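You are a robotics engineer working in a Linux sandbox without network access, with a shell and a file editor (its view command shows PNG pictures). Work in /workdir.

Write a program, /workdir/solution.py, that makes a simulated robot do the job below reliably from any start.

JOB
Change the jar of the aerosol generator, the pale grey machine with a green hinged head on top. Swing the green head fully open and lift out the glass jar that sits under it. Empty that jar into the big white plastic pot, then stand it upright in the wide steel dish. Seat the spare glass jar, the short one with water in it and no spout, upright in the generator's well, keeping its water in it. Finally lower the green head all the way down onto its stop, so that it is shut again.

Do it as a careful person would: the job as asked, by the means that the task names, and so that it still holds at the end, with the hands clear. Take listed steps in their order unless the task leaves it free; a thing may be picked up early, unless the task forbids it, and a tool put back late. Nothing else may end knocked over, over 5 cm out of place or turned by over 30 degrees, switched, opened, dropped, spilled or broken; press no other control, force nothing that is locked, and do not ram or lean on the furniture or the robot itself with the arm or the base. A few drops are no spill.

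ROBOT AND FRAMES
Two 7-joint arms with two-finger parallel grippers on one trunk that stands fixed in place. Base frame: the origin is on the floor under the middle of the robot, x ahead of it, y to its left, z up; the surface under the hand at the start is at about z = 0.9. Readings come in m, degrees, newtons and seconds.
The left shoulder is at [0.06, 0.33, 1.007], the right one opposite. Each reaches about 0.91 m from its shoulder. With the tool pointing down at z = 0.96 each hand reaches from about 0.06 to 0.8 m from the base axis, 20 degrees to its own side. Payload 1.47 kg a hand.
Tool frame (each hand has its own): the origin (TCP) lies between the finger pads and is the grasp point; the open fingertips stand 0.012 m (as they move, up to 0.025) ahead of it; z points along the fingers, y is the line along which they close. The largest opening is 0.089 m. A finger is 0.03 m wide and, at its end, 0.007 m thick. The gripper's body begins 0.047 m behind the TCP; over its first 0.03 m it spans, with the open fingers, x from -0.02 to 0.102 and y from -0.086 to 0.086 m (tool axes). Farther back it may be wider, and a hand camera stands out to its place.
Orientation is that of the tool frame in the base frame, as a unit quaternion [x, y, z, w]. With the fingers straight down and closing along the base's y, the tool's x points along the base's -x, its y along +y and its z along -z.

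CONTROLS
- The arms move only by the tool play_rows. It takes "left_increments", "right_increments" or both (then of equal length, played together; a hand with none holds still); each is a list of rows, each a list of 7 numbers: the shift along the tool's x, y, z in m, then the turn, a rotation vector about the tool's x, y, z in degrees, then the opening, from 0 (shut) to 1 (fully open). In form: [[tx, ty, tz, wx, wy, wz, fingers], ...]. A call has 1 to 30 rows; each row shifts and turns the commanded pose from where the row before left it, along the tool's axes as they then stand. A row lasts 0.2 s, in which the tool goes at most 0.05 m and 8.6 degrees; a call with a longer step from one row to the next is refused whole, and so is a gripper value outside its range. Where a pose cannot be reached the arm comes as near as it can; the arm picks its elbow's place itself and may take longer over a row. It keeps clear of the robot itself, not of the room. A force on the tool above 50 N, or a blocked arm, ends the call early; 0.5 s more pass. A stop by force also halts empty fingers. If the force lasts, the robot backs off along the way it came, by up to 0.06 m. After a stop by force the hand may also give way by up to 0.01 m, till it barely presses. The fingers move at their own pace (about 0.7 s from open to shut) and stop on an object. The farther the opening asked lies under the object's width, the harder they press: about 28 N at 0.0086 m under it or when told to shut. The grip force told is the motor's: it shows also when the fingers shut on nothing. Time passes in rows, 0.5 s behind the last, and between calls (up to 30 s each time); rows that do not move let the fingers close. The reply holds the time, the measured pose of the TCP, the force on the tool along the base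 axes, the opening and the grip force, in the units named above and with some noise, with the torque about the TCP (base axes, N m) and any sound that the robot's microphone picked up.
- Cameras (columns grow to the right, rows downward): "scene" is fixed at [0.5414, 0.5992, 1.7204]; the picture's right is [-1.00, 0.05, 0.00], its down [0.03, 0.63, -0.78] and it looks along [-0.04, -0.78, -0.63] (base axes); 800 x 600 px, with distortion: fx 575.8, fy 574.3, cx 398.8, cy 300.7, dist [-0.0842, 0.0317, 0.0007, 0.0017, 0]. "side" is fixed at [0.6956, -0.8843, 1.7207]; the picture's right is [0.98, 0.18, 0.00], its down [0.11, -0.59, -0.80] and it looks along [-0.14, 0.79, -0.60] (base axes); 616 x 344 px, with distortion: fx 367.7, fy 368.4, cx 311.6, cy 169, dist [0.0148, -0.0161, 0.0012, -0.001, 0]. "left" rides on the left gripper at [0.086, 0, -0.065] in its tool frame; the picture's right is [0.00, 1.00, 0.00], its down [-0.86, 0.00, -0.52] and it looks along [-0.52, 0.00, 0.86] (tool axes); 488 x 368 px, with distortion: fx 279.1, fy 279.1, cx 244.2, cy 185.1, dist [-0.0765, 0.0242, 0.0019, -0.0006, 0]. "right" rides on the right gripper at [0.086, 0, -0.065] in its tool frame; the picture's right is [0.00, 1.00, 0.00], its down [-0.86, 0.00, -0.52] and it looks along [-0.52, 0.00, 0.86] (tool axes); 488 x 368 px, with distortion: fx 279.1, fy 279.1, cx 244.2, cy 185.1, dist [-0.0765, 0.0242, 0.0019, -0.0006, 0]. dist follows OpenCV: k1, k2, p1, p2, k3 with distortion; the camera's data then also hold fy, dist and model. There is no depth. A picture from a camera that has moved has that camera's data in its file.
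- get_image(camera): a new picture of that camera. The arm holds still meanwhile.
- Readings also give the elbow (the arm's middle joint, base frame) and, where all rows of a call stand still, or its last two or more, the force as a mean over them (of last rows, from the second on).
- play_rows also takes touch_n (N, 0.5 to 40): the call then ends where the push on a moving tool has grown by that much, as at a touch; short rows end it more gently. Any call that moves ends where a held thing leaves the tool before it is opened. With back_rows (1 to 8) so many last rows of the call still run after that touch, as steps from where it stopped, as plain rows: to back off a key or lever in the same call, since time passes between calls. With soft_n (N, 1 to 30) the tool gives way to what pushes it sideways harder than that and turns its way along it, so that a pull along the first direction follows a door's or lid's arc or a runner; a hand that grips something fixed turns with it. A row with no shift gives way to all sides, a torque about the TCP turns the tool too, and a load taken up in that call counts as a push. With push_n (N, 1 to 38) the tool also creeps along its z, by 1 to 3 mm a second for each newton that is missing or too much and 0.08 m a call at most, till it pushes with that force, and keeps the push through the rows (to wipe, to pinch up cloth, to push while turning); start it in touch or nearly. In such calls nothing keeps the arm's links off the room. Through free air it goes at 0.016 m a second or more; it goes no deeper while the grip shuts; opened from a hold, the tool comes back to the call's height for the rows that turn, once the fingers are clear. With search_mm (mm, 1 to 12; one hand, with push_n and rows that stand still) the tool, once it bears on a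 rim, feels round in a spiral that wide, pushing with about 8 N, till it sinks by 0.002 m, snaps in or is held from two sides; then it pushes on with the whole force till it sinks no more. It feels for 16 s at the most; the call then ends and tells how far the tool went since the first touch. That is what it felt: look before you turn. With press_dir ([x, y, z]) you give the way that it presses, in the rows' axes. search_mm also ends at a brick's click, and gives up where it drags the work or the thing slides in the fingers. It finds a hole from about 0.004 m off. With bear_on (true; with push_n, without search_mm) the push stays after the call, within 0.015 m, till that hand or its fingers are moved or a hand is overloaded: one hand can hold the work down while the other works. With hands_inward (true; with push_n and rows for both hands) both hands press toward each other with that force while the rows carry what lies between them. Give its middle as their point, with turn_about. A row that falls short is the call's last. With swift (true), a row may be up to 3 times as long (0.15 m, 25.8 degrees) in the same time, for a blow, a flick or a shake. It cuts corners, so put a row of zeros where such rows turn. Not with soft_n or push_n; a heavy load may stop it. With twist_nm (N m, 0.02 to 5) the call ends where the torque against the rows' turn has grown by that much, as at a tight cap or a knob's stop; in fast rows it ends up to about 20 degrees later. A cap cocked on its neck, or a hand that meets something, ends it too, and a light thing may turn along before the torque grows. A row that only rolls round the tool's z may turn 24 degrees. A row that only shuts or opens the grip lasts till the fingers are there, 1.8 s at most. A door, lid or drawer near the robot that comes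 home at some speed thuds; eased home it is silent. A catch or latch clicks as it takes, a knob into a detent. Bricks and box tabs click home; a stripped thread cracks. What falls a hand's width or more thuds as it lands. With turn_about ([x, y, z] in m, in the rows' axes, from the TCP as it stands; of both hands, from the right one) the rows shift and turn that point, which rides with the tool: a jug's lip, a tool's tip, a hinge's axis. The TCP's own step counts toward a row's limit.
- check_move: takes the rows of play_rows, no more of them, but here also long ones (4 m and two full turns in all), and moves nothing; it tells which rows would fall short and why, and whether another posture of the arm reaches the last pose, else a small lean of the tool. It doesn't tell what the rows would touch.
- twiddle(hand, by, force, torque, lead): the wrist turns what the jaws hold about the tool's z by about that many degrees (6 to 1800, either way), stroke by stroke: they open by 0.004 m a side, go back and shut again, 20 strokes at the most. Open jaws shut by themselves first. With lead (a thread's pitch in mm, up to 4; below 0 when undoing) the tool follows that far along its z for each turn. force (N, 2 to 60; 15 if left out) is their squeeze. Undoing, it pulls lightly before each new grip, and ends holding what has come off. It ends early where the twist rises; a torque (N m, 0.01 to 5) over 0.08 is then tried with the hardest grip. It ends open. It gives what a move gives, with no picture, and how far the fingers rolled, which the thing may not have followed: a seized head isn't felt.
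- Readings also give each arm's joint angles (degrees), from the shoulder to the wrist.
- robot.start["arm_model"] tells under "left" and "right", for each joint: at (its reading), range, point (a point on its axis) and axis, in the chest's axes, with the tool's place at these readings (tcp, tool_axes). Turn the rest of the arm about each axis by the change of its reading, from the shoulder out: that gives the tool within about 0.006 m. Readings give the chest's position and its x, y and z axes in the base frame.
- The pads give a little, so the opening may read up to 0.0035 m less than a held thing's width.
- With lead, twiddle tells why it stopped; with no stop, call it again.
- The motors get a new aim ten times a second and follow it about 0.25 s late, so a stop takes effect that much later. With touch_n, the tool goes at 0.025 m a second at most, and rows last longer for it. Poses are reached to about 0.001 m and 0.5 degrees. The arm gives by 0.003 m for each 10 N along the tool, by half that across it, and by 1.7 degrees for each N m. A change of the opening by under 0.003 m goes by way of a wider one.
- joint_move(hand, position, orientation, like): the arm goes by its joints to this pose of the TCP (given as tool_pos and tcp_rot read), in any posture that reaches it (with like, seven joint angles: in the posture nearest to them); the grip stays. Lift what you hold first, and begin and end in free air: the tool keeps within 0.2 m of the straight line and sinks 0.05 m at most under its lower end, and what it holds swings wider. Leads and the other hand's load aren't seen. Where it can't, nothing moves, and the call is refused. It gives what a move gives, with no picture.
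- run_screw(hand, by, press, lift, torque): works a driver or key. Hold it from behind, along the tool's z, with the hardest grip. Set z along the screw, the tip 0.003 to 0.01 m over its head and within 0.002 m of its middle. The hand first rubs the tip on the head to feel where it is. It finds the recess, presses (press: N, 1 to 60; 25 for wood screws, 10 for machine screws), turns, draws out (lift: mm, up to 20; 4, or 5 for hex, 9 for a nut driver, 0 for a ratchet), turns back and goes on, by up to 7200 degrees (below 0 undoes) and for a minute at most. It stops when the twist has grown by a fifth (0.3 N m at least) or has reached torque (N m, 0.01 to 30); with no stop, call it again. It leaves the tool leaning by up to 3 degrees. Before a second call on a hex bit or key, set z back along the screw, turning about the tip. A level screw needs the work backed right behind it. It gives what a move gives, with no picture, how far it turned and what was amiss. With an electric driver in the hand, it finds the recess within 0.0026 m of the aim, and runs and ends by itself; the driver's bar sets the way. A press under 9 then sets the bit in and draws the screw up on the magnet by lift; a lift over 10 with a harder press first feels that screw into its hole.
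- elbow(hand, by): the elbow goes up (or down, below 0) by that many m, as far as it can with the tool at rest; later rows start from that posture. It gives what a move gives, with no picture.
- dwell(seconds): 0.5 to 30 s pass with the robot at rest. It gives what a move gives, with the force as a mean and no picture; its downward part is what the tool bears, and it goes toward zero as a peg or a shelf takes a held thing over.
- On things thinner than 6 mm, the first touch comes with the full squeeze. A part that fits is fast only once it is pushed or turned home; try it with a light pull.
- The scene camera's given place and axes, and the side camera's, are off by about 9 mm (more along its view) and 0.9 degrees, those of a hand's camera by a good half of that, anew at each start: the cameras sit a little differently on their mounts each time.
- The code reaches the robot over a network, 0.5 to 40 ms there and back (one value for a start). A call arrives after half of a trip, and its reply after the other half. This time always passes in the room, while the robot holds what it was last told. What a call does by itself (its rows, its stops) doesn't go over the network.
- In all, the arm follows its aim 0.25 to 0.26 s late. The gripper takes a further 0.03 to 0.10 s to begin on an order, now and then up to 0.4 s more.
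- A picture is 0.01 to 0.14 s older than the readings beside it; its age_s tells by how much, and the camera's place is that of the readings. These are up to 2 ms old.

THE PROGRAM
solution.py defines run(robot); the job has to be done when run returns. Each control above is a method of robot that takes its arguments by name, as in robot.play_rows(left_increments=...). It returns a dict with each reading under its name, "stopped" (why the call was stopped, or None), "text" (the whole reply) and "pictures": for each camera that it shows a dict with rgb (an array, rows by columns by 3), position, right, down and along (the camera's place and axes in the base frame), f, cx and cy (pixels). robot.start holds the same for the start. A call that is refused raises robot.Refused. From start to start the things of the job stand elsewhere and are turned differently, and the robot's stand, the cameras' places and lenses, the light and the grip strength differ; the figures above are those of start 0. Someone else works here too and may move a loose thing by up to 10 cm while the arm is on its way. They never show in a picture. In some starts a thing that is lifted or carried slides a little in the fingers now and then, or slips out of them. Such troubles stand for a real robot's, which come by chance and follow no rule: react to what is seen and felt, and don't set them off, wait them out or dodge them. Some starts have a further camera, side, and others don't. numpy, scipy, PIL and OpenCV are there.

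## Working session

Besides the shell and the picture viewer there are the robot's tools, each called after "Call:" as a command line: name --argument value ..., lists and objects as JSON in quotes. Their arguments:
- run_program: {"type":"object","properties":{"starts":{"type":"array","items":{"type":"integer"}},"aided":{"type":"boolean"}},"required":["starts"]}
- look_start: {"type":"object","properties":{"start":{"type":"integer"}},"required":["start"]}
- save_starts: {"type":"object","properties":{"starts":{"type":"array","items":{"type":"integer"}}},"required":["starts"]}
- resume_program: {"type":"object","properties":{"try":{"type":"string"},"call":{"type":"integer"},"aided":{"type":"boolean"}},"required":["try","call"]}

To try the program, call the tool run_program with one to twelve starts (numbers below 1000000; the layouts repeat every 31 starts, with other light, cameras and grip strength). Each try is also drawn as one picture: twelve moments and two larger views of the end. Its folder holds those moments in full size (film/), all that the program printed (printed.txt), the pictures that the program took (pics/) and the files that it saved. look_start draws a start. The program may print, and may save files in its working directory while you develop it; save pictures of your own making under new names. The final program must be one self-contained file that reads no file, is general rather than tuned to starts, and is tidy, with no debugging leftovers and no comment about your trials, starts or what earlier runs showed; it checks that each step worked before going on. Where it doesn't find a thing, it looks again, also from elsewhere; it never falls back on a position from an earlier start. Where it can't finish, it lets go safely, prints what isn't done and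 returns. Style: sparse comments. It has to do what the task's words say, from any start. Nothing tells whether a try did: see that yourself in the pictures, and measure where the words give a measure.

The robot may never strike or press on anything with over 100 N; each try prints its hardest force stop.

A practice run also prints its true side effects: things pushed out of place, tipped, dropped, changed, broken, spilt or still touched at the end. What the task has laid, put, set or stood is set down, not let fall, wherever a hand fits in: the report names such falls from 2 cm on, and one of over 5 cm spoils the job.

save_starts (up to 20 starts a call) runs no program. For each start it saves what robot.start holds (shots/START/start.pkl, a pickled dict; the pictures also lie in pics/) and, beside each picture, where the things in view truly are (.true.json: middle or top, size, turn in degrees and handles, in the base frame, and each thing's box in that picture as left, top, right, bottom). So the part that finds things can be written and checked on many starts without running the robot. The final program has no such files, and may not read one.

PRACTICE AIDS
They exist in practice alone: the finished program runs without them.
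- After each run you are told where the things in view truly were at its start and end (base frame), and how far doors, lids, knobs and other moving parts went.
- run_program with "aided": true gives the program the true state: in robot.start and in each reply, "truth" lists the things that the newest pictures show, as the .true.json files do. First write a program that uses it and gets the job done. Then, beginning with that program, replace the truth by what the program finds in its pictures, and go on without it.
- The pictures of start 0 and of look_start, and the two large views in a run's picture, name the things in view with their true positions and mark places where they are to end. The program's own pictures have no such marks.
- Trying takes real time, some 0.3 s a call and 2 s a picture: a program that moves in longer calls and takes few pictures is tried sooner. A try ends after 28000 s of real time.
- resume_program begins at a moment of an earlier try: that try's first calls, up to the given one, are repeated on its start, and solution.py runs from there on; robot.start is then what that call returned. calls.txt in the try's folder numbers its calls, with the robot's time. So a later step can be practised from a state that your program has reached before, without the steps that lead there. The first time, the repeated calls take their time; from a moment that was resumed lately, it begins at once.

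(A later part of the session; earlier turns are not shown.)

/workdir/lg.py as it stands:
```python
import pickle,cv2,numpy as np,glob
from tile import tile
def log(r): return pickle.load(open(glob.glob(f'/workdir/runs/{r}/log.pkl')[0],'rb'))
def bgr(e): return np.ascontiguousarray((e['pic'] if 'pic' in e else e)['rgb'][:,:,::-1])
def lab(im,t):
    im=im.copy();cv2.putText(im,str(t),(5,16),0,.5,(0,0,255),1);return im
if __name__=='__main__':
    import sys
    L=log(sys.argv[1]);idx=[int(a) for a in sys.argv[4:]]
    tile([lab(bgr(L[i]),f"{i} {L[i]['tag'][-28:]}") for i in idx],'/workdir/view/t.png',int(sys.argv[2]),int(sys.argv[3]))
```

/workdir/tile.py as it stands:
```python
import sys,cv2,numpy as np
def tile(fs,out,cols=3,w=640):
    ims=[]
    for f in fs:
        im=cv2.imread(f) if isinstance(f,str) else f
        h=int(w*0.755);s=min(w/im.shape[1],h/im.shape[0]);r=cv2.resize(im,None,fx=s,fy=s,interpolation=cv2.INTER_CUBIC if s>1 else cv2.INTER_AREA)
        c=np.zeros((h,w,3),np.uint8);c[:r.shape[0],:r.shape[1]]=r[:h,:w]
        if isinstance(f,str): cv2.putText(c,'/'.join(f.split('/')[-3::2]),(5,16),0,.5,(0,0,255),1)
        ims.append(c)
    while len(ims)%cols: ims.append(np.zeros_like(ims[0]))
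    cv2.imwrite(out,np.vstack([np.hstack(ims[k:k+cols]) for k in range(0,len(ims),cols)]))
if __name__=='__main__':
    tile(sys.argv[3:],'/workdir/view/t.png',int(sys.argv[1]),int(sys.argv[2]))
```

View /workdir/view/t.png

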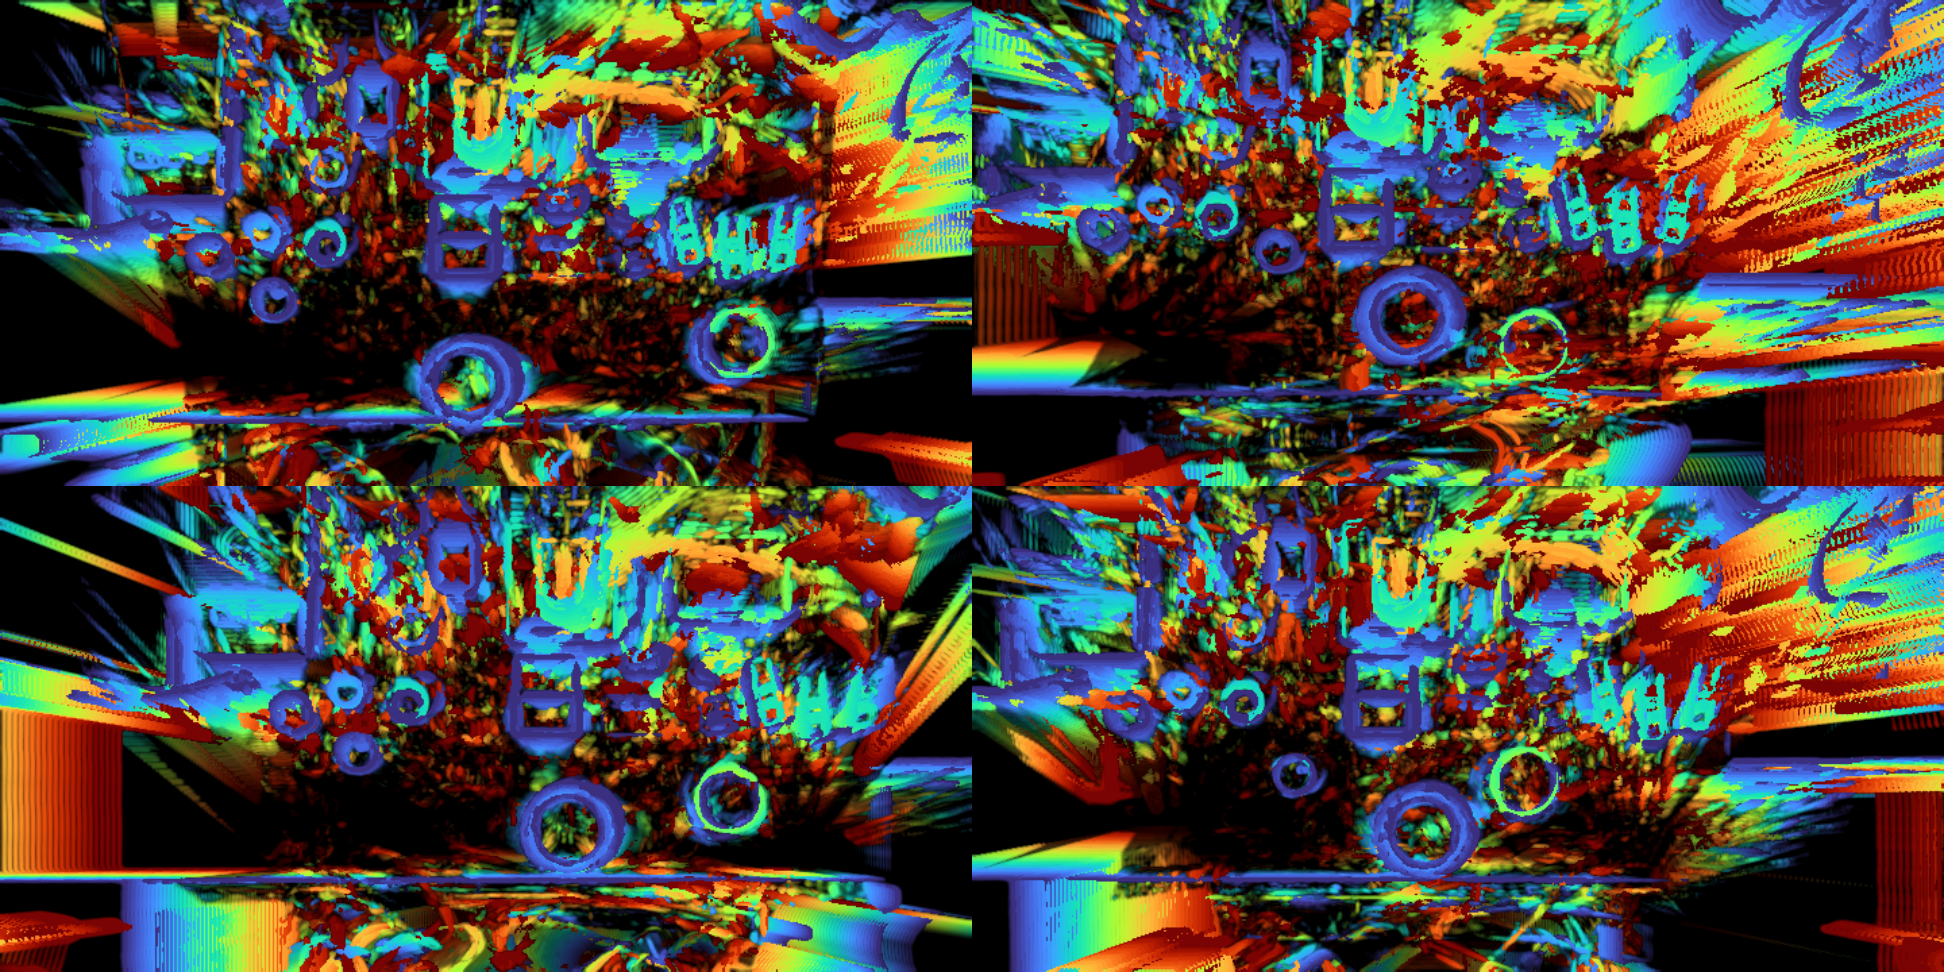

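```bash
cd /workdir && ls && wc -l src/*.py dev_*.py hz.py t_*.py && cat src/a_core.py
```

```text
ba.py
bt.sh
crop.py
dev_job0.py
dev_truth.py
dev_wrap.py
devlib.py
e1.py
e2.py
e3.py
e4.py
e5.py
e6.py
emu.py
hz.py
kin.py
lg.py
lv.py
m1.py
mont.py
ov.py
ov2.py
ov3.py
pics
runs
shots
solution.py
src
start0
summ.py
t_c.py
t_cal.py
t_e.py
t_f.py
t_f2.py
t_f3.py
t_g.py
t_h.py
t_h2.py
t_j.py
t_j2.py
t_j3.py
t_p.py
t_s.py
t_v.py
tile.py
tplan.py
view
  401 src/a_core.py
  220 src/b1_view.py
  197 src/b2_fit.py
  115 src/c_hand.py
  141 src/d_plan.py
  294 src/e_job.py
  107 dev_job0.py
   32 dev_truth.py
   53 dev_wrap.py
   31 hz.py
   26 t_c.py
    5 t_cal.py
   31 t_e.py
   12 t_f.py
   16 t_f2.py
   10 t_f3.py
    9 t_g.py
    8 t_h.py
   24 t_h2.py
   14 t_j.py
   11 t_j2.py
   17 t_j3.py
   11 t_p.py
   11 t_s.py
    9 t_v.py
 1805 total
"""Changes the jar of the aerosol generator."""
import cv2
import numpy as np
from scipy import ndimage
from scipy.optimize import least_squares
from scipy.spatial.transform import Rotation

TABLE = 0.9
UP = np.array([0.0, 0.0, 1.0])
SIDES = ("left", "right")

JAR_R, JAR_H = 0.034, 0.079
WATER_R, WATER_LEVEL, JAR_FLOOR = 0.032, 0.021, 0.005
POT_R, POT_H = 0.061, 0.13
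DISH_R, DISH_H, DISH_FLOOR = 0.074, 0.042, 0.014
OLD, SPARE, POT, DISH = "old jar", "spare jar", "pot", "dish"
SIZES = {OLD: (JAR_R, JAR_H), SPARE: (JAR_R, JAR_H), POT: (POT_R, POT_H), DISH: (DISH_R, DISH_H)}

# The generator's frame: origin in the middle of the well's floor, x toward the hinge.
WELL_H = 0.1
RING_R, RING_H = 0.0439, 0.0185
PIVOT = np.array([0.089, 0.0, 0.09])
PINCH = np.array([-0.064, 0.0, 0.094])
PLATE = np.array([[-0.0492, -0.0394, 0.0824], [0.0936, 0.0394, 0.1]])
PLATE_ROUNDING = 0.004
TAB_WIDTH = 0.036
HEAD_OPEN = 100.0

MAX_OPENING = 0.0886
GRIP_HEIGHT = 0.046
CARRY_Z = 1.075


class Failure(Exception):
    pass


class Slipped(Exception):
    pass


# ---------------------------------------------------------------- geometry

def vec(x, y, z):
    return np.stack(np.broadcast_arrays(x, y, z), -1).astype(float)


def heading(azimuth):
    a = np.radians(azimuth)
    return vec(np.cos(a), np.sin(a), 0.0)


def turn(axis, degrees):
    return Rotation.from_rotvec(np.asarray(axis) * np.radians(degrees)[..., None]).as_matrix()


def apply(rot, v):
    return (rot @ np.asarray(v)[..., None])[..., 0]


def facing(azimuth, pitch):
    """Tool axes with the fingers closing level and the camera on top; pitch is downward."""
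    a, p = np.radians(azimuth), np.radians(pitch)
    x = vec(np.sin(p) * np.cos(a), np.sin(p) * np.sin(a), np.cos(p))
    z = vec(np.cos(p) * np.cos(a), np.cos(p) * np.sin(a), -np.sin(p))
    return np.stack([x, np.cross(z, x), z], -1)


def rotvec(rot):
    return Rotation.from_matrix(rot).as_rotvec()


def wrap(degrees):
    return (np.asarray(degrees) + 180.0) % 360.0 - 180.0


def tip_ahead(opening):
    """How far the fingertips stand ahead of the TCP; they swing on 55 mm links."""
    return np.sqrt(0.055 ** 2 - (0.0355 - (MAX_OPENING - opening) / 2) ** 2) - 0.030


def line(a, b):
    """The straight path between two poses, as a function on 0..1."""
    spin = rotvec(np.swapaxes(a[1], -1, -2) @ b[1])
    return lambda t: (a[0] + (b[0] - a[0]) * t, a[1] @ Rotation.from_rotvec(spin * t).as_matrix())


def steps_for(path, step, degrees):
    poses = [path(t) for t in np.linspace(0, 1, 7)]
    most = 0.0
    for (p0, r0), (p1, r1) in zip(poses, poses[1:]):
        angle = np.linalg.norm(rotvec(np.swapaxes(r0, -1, -2) @ r1), axis=-1).max()
        most = max(most, np.linalg.norm(p1 - p0, axis=-1).max() / step, np.degrees(angle) / degrees)
    return max(1, int(np.ceil(6 * most)))


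def above(foot, azimuth=0.0, back=0.0):
    return foot * [1, 1, 0] + UP * CARRY_Z - heading(azimuth) * back


def pour_foot(pot, azimuth, aside):
    return pot + UP * (POT_H + 0.025) - heading(azimuth + aside) * (JAR_R + 0.012)


class Generator:
    def __init__(self, well, yaw, angle=0.0):
        self.well, self.yaw, self.angle = np.array(well, float), float(yaw), float(angle)
        self.axes = turn(UP, self.yaw)

    def door(self, azimuth):
        """Where a jar's foot passes on its way into or out of the well."""
        return above(self.well, self.yaw + wrap(azimuth - self.yaw) / 2, 0.12)

    def point(self, local):
        return self.well + np.asarray(local) @ self.axes.T

    def head_point(self, local, angle):
        return self.point(PIVOT + (np.asarray(local) - PIVOT) @ turn([0, 1, 0], angle).T)

    def head_frame(self):
        return self.head_point([0, 0, 0], self.angle), self.axes @ turn([0, 1, 0], self.angle)

    def view_pose(self, angle):
        t = angle / HEAD_OPEN
        return self.point([-0.14 + 0.11 * t, 0, 0.17 + 0.065 * t]), facing(self.yaw, 24.0 - 21.0 * t)

    def pinch_pose(self, angle, back=0.0, tilt=12.0):
        """The fingertips on the tab's edges; the tab swivels between them as the head swings."""
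        rot = facing(self.yaw, tilt * (1 - angle / HEAD_OPEN) - 5.0 * angle / HEAD_OPEN)
        depth = 0.004 - 0.001 * angle / HEAD_OPEN
        return self.head_point(PINCH, angle) + rot @ [0.009, 0, depth - tip_ahead(TAB_WIDTH) - back], rot

    def swing(self, start, end):
        return lambda t: self.pinch_pose(start + (end - start) * t)

    def press_pose(self, stop, gap):
        """Shut fingertips `gap` off the head where it lies on a stop, on the side that pushes it there."""
        if stop == HEAD_OPEN:
            rot, edge = facing(self.yaw, -5.0), self.head_point([-0.042, 0, 0.083 - gap], stop)
        else:
            rot, edge = facing(self.yaw, 25.0), self.head_point([-0.06, 0, 0.098 + gap], stop)
        return edge + rot @ [0.015, 0, -tip_ahead(0.0)], rot


class Grasp:
    """A jar in the fingers: the tool's pitch with the jar upright, and the TCP from the jar's foot."""

    def __init__(self, pitch, ahead=-0.003, height=GRIP_HEIGHT):
        self.pitch, self.ahead, self.height = pitch, ahead, height
        self.level, self.rim = WATER_LEVEL, JAR_H

    def pose(self, foot, azimuth, back=0.0):
        rot = facing(azimuth, self.pitch)
        return foot + heading(azimuth) * self.ahead + UP * self.height - rot[..., 2] * back, rot

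    def carry(self, foot0, azimuth0, foot1, azimuth1):
        return lambda t: self.pose(foot0 + (foot1 - foot0) * t, azimuth0 + wrap(azimuth1 - azimuth0) * t)

    def pouring(self, pot, azimuth, aside, tilt):
        """The jar tipped about its lip over the pot, `aside` degrees off the way the hand points."""
        way = heading(azimuth + aside)
        lip = pot + UP * (POT_H + max(JAR_H * np.cos(np.radians(tilt)) + 0.025, 0.05)) - way * 0.012
        p, rot = self.pose(lip - UP * JAR_H - way * JAR_R, azimuth)
        tip = turn(np.cross(UP, way), tilt)
        return lip + apply(tip, p - lip), tip @ rot


# ---------------------------------------------------------------- arm model and planning

# Balls round the links: link, middle from the shoulder with all joints at zero, radius. Offsets count both ways.
LINK_BALLS = np.array([[link, x, s * y, z, r] for link, x, y, z, r in (
    (0, 0, 0, -0.2, 0.06), (0, 0, 0, -0.1, 0.056), (1, 0, 0, 0, 0.062),
    (2, 0, 0.06, 0, 0.058), (2, 0, 0.07, 0.06, 0.05), (2, 0, 0.035, 0.125, 0.058), (2, 0, 0, 0.19, 0.056),
    (3, 0.02, 0, 0.25, 0.06), (3, 0.052, 0, 0.293, 0.058),
    (4, 0.052, 0.06, 0.293, 0.052), (4, 0.03, 0.065, 0.35, 0.048), (4, -0.01, 0.03, 0.41, 0.055),
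    (4, -0.025, 0, 0.45, 0.052),
    (5, -0.025, 0, 0.52, 0.05), (5, -0.025, 0.04, 0.58, 0.042), (5, -0.025, 0.04, 0.635, 0.047),
    (6, -0.025, 0, 0.635, 0.05), (6, -0.065, 0, 0.635, 0.046), (6, -0.101, 0, 0.625, 0.046),
    (6, -0.101, 0, 0.68, 0.045)) for s in ((1, -1) if y else (1,))])
# Balls round the hand in the tool frame.
HAND_BALLS = np.array(
    [[0, 0, -0.16, 0.047], [0.092, 0, -0.076, 0.02], [0.06, 0, -0.105, 0.016], [-0.044, 0, -0.102, 0.022]]
    + [[0, s * y, z, r] for s in (1, -1) for y, z, r in (
        (0.02, -0.108, 0.038), (0.064, -0.062, 0.022), (0.026, -0.068, 0.021),
        (0.056, -0.03, 0.016), (0.046, -0.002, 0.014))])
MAST_BALLS = np.array([[-0.08, 0, z, 0.04] for z in np.arange(0.8, 1.5, 0.06)] + [[-0.07, 0, 1.56, 0.12]])


class Arm:
    """Kinematics for many postures at once (rows of q, in radians)."""

    def __init__(self, start, side):
        model = start["arm_model"][side]
        chest_axes = np.array(start["chest axes"]).T
        chest = np.array(start["chest position"])
        self.zero = np.radians(model["at"])
        self.low, self.high = np.radians(model["range"]).T
        self.points = np.array(model["point"]) @ chest_axes.T + chest
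        axes = np.array(model["axis"]) @ chest_axes.T
        self.axes = axes / np.linalg.norm(axes, axis=1)[:, None]
        self.cross = np.array([np.cross(np.eye(3), a) for a in self.axes])
        self.tcp = chest_axes @ model["tcp"] + chest
        self.tool = Rotation.from_matrix(chest_axes @ np.array(model["tool_axes"]).T).as_matrix()
        self.shoulder = self.points[1]
        self.link = np.r_[LINK_BALLS[:, 0].astype(int), [7] * len(HAND_BALLS)]
        self.radii = np.r_[LINK_BALLS[:, 4], HAND_BALLS[:, 3]]
        rots, shifts = self.frames(np.zeros((1, 7)))
        links = LINK_BALLS[:, 0].astype(int)
        middles = LINK_BALLS[:, 1:4] + self.shoulder - shifts[0, links]
        self.middles = np.r_[apply(np.swapaxes(rots[0, links], 1, 2), middles),
                             self.tcp + HAND_BALLS[:, :3] @ self.tool.T]

    def frames(self, q):
        rots, shifts = [np.broadcast_to(np.eye(3), (len(q), 3, 3))], [np.zeros((len(q), 3))]
        for i, k in enumerate(self.cross):
            a = (q[:, i] - self.zero[i])[:, None, None]
            rots.append(rots[-1] @ (np.eye(3) + np.sin(a) * k + (1 - np.cos(a)) * (k @ k)))
            shifts.append(shifts[-1] + (rots[-2] - rots[-1]) @ self.points[i])
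        return np.stack(rots, 1), np.stack(shifts, 1)

    def pose(self, q):
        rots, shifts = self.frames(q)
        return rots[:, 7] @ self.tcp + shifts[:, 7], rots[:, 7] @ self.tool

    def balls(self, q):
        rots, shifts = self.frames(q)
        return np.einsum("nbij,bj->nbi", rots[:, self.link], self.middles) + shifts[:, self.link]

    def rates(self, q):
        """The tool's pose, how each joint moves it, and how each joint lifts the elbow."""
        rots, shifts = self.frames(q)
        p = rots[:, 7] @ self.tcp + shifts[:, 7]
        axes = np.einsum("nbij,bj->nbi", rots[:, :7], self.axes)
        points = np.einsum("nbij,bj->nbi", rots[:, :7], self.points) + shifts[:, :7]
        lift = np.cross(axes, points[:, 3:4] - points)[..., 2] * (np.arange(7) < 3)
        return (p, rots[:, 7] @ self.tool), np.concatenate([np.cross(axes, p[:, None] - points), axes], 2), lift

    @staticmethod
    def least_change(rates, motion):
        square = np.swapaxes(rates, 1, 2) @ rates + 1e-5 * np.eye(6)
        return (rates @ np.linalg.solve(square, motion[..., None]))[..., 0]

    def toward(self, q, pose, rounds=2):
        """Least-change steps to a pose, as the robot takes them; gives the postures and their misses."""
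        for k in range(rounds + 1):
            (p, rot), rates, _ = self.rates(q)
            error = np.c_[pose[0] - p, rotvec(pose[1] @ np.swapaxes(rot, 1, 2))]
            if k == rounds:
                return q, np.linalg.norm(error * [1, 1, 1, 0.2, 0.2, 0.2], axis=1)
            dq = self.least_change(rates, error)
            q = np.clip(q + dq / np.maximum(1.0, np.abs(dq).max(1, keepdims=True) / 0.6), self.low, self.high)

    def raising(self, q):
        """The postures on the elbow's way up, with the tool at rest; it stops just short of the top."""
        pose, postures, heights = self.pose(q), [], []
        for _ in range(11):
            rots, shifts = self.frames(q)
            postures.append(q)
            heights.append(rots[:, 3, 2] @ self.points[3] + shifts[:, 3, 2])
            _, rates, lift = self.rates(q)
            way = lift - self.least_change(rates, np.einsum("nj,njk->nk", lift, rates))
            q = self.toward(q + 0.25 * way / (np.linalg.norm(way, axis=1, keepdims=True) + 1e-9), pose, 1)[0]
        left = np.max(heights, 0) - heights
        last = np.argmax(left < 0.0035, 0) * (left[0] > 0.005)
        return [np.array(postures)[last * k // 3, np.arange(len(q))] for k in (1, 2, 3)]


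def box_distance(points, low, high):
    d = np.maximum(np.asarray(low) - points, points - np.asarray(high))
    return np.linalg.norm(np.maximum(d, 0), axis=-1) + np.minimum(d.max(-1), 0)


class Room:
    """What the arms have to keep clear of."""
    CELL = 0.01
    CORNER = np.array([0.1, -0.9, TABLE])
    SHAPE = (90, 180, 45)

    def __init__(self):
        self.generator = None
        self.feet = {}
        self.clutter = None

    def distance(self, points, ignore=()):
        d = box_distance(points, [0.14, -2, 0], [2, 2, TABLE])
        if self.clutter is None:
            d = np.minimum(d, box_distance(points, [0.22, -2, 0], [2, 2, TABLE + 0.15]))
            d = np.minimum(d, 0.68 - points[..., 0])
        else:
            cells = (points - self.CORNER) / self.CELL - 0.5
            outside = np.linalg.norm(cells - np.clip(cells, 0, np.array(self.SHAPE) - 1), axis=-1) * self.CELL
            field = ndimage.map_coordinates(self.clutter, np.moveaxis(cells, -1, 0), order=1, mode="nearest")
            d = np.minimum(d, field + outside)
        if self.generator is None:
            return np.minimum(d, 0.45 - points[..., 0] + np.maximum(0.35 - np.abs(points[..., 1]), 0))
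        local = (points - self.generator.well) @ self.generator.axes
        boxes = [([-0.09, -0.09, -0.1], [0.115, 0.09, 0.0]),  # body
                 ([0.055, -0.05, 0.0], [0.115, 0.05, 0.11]),  # hinge post
                 ([0.045, -2, 0.37], [1, 2, 1]),  # shelf
                 ([0.2, -2, -1], [1, 2, 1]),  # wall
                 ([-0.28, 0.7, -1], [1, 2, 1])]  # tall apparatus at the bench's far end
        for low, high in boxes:
            d = np.minimum(d, box_distance(local, low, high))
        if "head" not in ignore:
            local = PIVOT + (local - PIVOT) @ turn([0, 1, 0], self.generator.angle)
            d = np.minimum(d, box_distance(local, [-0.078, -0.042, 0.08], [0.095, 0.042, 0.125]))
            d = np.minimum(d, box_distance(local, [0.011, -0.005, 0.014], [0.021, 0.005, 0.08]))  # dip tube
        for name, foot in self.feet.items():
            if name not in ignore:
                radius, height = SIZES[name]
                side = np.linalg.norm(points[..., :2] - foot[:2], axis=-1) - radius
                top = points[..., 2] - foot[2] - height
                d = np.minimum(d, np.hypot(np.maximum(side, 0), np.maximum(top, 0))
                               + np.minimum(np.maximum(side, top), 0))
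        return d


class Plans:
    """Candidate ways of doing a move, each followed through the arm model and given a cost."""
    TOO_COSTLY = 8.0

    def __init__(self, arm, room, others, q, **choices):
        self.arm, self.room, self.others = arm, room, others
        self.q = q
        self.choices = choices
        self.worst = np.zeros((len(q), 4))
        self.extra = np.zeros(len(q))

    def __getitem__(self, name):
        return self.choices[name]

    def cost(self):
        return ((self.worst ** 2) @ [4.0, 2.0, 2.0, 1.0] + self.extra
                + self.TOO_COSTLY * (self.worst[:, :3].max(1) >= 1))

    def select(self, index):
        self.q, self.worst, self.extra = self.q[index], self.worst[index], self.extra[index]
        self.choices = {name: values[index] for name, values in self.choices.items()}

    def keep(self, count):
        self.select(np.argsort(self.cost())[:count])

    def branch(self, count):
        self.select(np.arange(count) % len(self.q))
        return count

    def best(self):
        cost = self.cost()
        k = int(np.argmin(cost))
        return dict({name: values[k] for name, values in self.choices.items()}, cost=cost[k], worst=self.worst[k], q=self.q[k])

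    def crowding(self, q, ignore=(), loaded=False):
        """Nearness to the room, to the robot itself and to the joints' ends; 1 means touching."""
        arm = self.arm
        balls, radii, link = arm.balls(q), arm.radii, arm.link
        if loaded:
            balls = np.concatenate([balls, balls[:, [-1, -6]].mean(1, keepdims=True)], 1)
            radii, link = np.r_[radii, 0.05], np.r_[link, 7]
        moving = link >= 2
        moving[len(arm.link):] = loaded == "clear"
        gaps = self.room.distance(balls[:, moving], ignore) - radii[moving]
        room = (1 - gaps / np.where(link[moving] == 7, 0.02, 0.045)).max(1)

        def gap(a, ra, b, rb):
            square = (a ** 2).sum(-1)[..., None] + (b ** 2).sum(-1)[..., None, :] - 2 * a @ np.swapaxes(b, -1, -2)
            return (np.sqrt(np.maximum(square, 0)) - ra[:, None] - rb).min((1, 2))

        own = np.minimum(gap(balls[:, link >= 5], radii[link >= 5], balls[:, link <= 2], radii[link <= 2]),
                         gap(balls[:, link == 7], radii[link == 7], balls[:, link == 3], radii[link == 3]))
        own = np.minimum(own, gap(balls[:, link >= 3], radii[link >= 3], self.others[:, :3], self.others[:, 3]) - 0.022)
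        wrist = gap(balls[:, link == 7][:, 1:], radii[link == 7][1:], balls[:, link == 5], radii[link == 5])
        ends = np.degrees(np.minimum(q - arm.low, arm.high - q)).min(1)
        return np.c_[room, np.maximum(1 - (own - 0.01) / 0.05, 1 - wrist / 0.03), 1 - (ends - 3) / 22].clip(0)

    def check(self, allowed=0.0, **context):
        crowding = self.crowding(self.q, **context)
        self.worst[:, :3] = np.maximum(self.worst[:, :3], np.where(crowding > allowed, crowding, 0))

    def raise_elbow(self, **context):
        start = self.q
        for self.q in self.arm.raising(start):
            self.check(**context)
        self.extra += 0.03 * np.linalg.norm(self.q - start, axis=1)

    def follow(self, path, stride=1.0, leaving=False, **context):
        """With `leaving`, nearness that is there already isn't counted while it fades."""
        allowed = self.crowding(self.q[:1], **context) + 0.02 if leaving else 0.0
        count = steps_for(path, 0.03 * stride, 7.0 * stride)
        last = path(0.0)
        for t in np.linspace(0, 1, count + 1)[1:]:
            pose = path(t)
            q, miss = self.arm.toward(self.q, pose)
            if np.mean(miss > 0.001) > 0.2:
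                q, miss = self.arm.toward(q, pose, 3)
            moved = np.linalg.norm(q - self.q, axis=1)
            size = (np.linalg.norm(pose[0] - last[0], axis=-1) / 0.2 + 0.02
                    + np.linalg.norm(rotvec(np.swapaxes(last[1], -1, -2) @ pose[1]), axis=-1))
            self.q, last = q, pose
            self.extra += 0.015 * moved + np.where(miss > 0.002, self.TOO_COSTLY, 0)
            self.worst[:, 3] = np.maximum(self.worst[:, 3], (moved / size - 2.5) / 5)
            self.check(allowed * (t < 1), **context)
```

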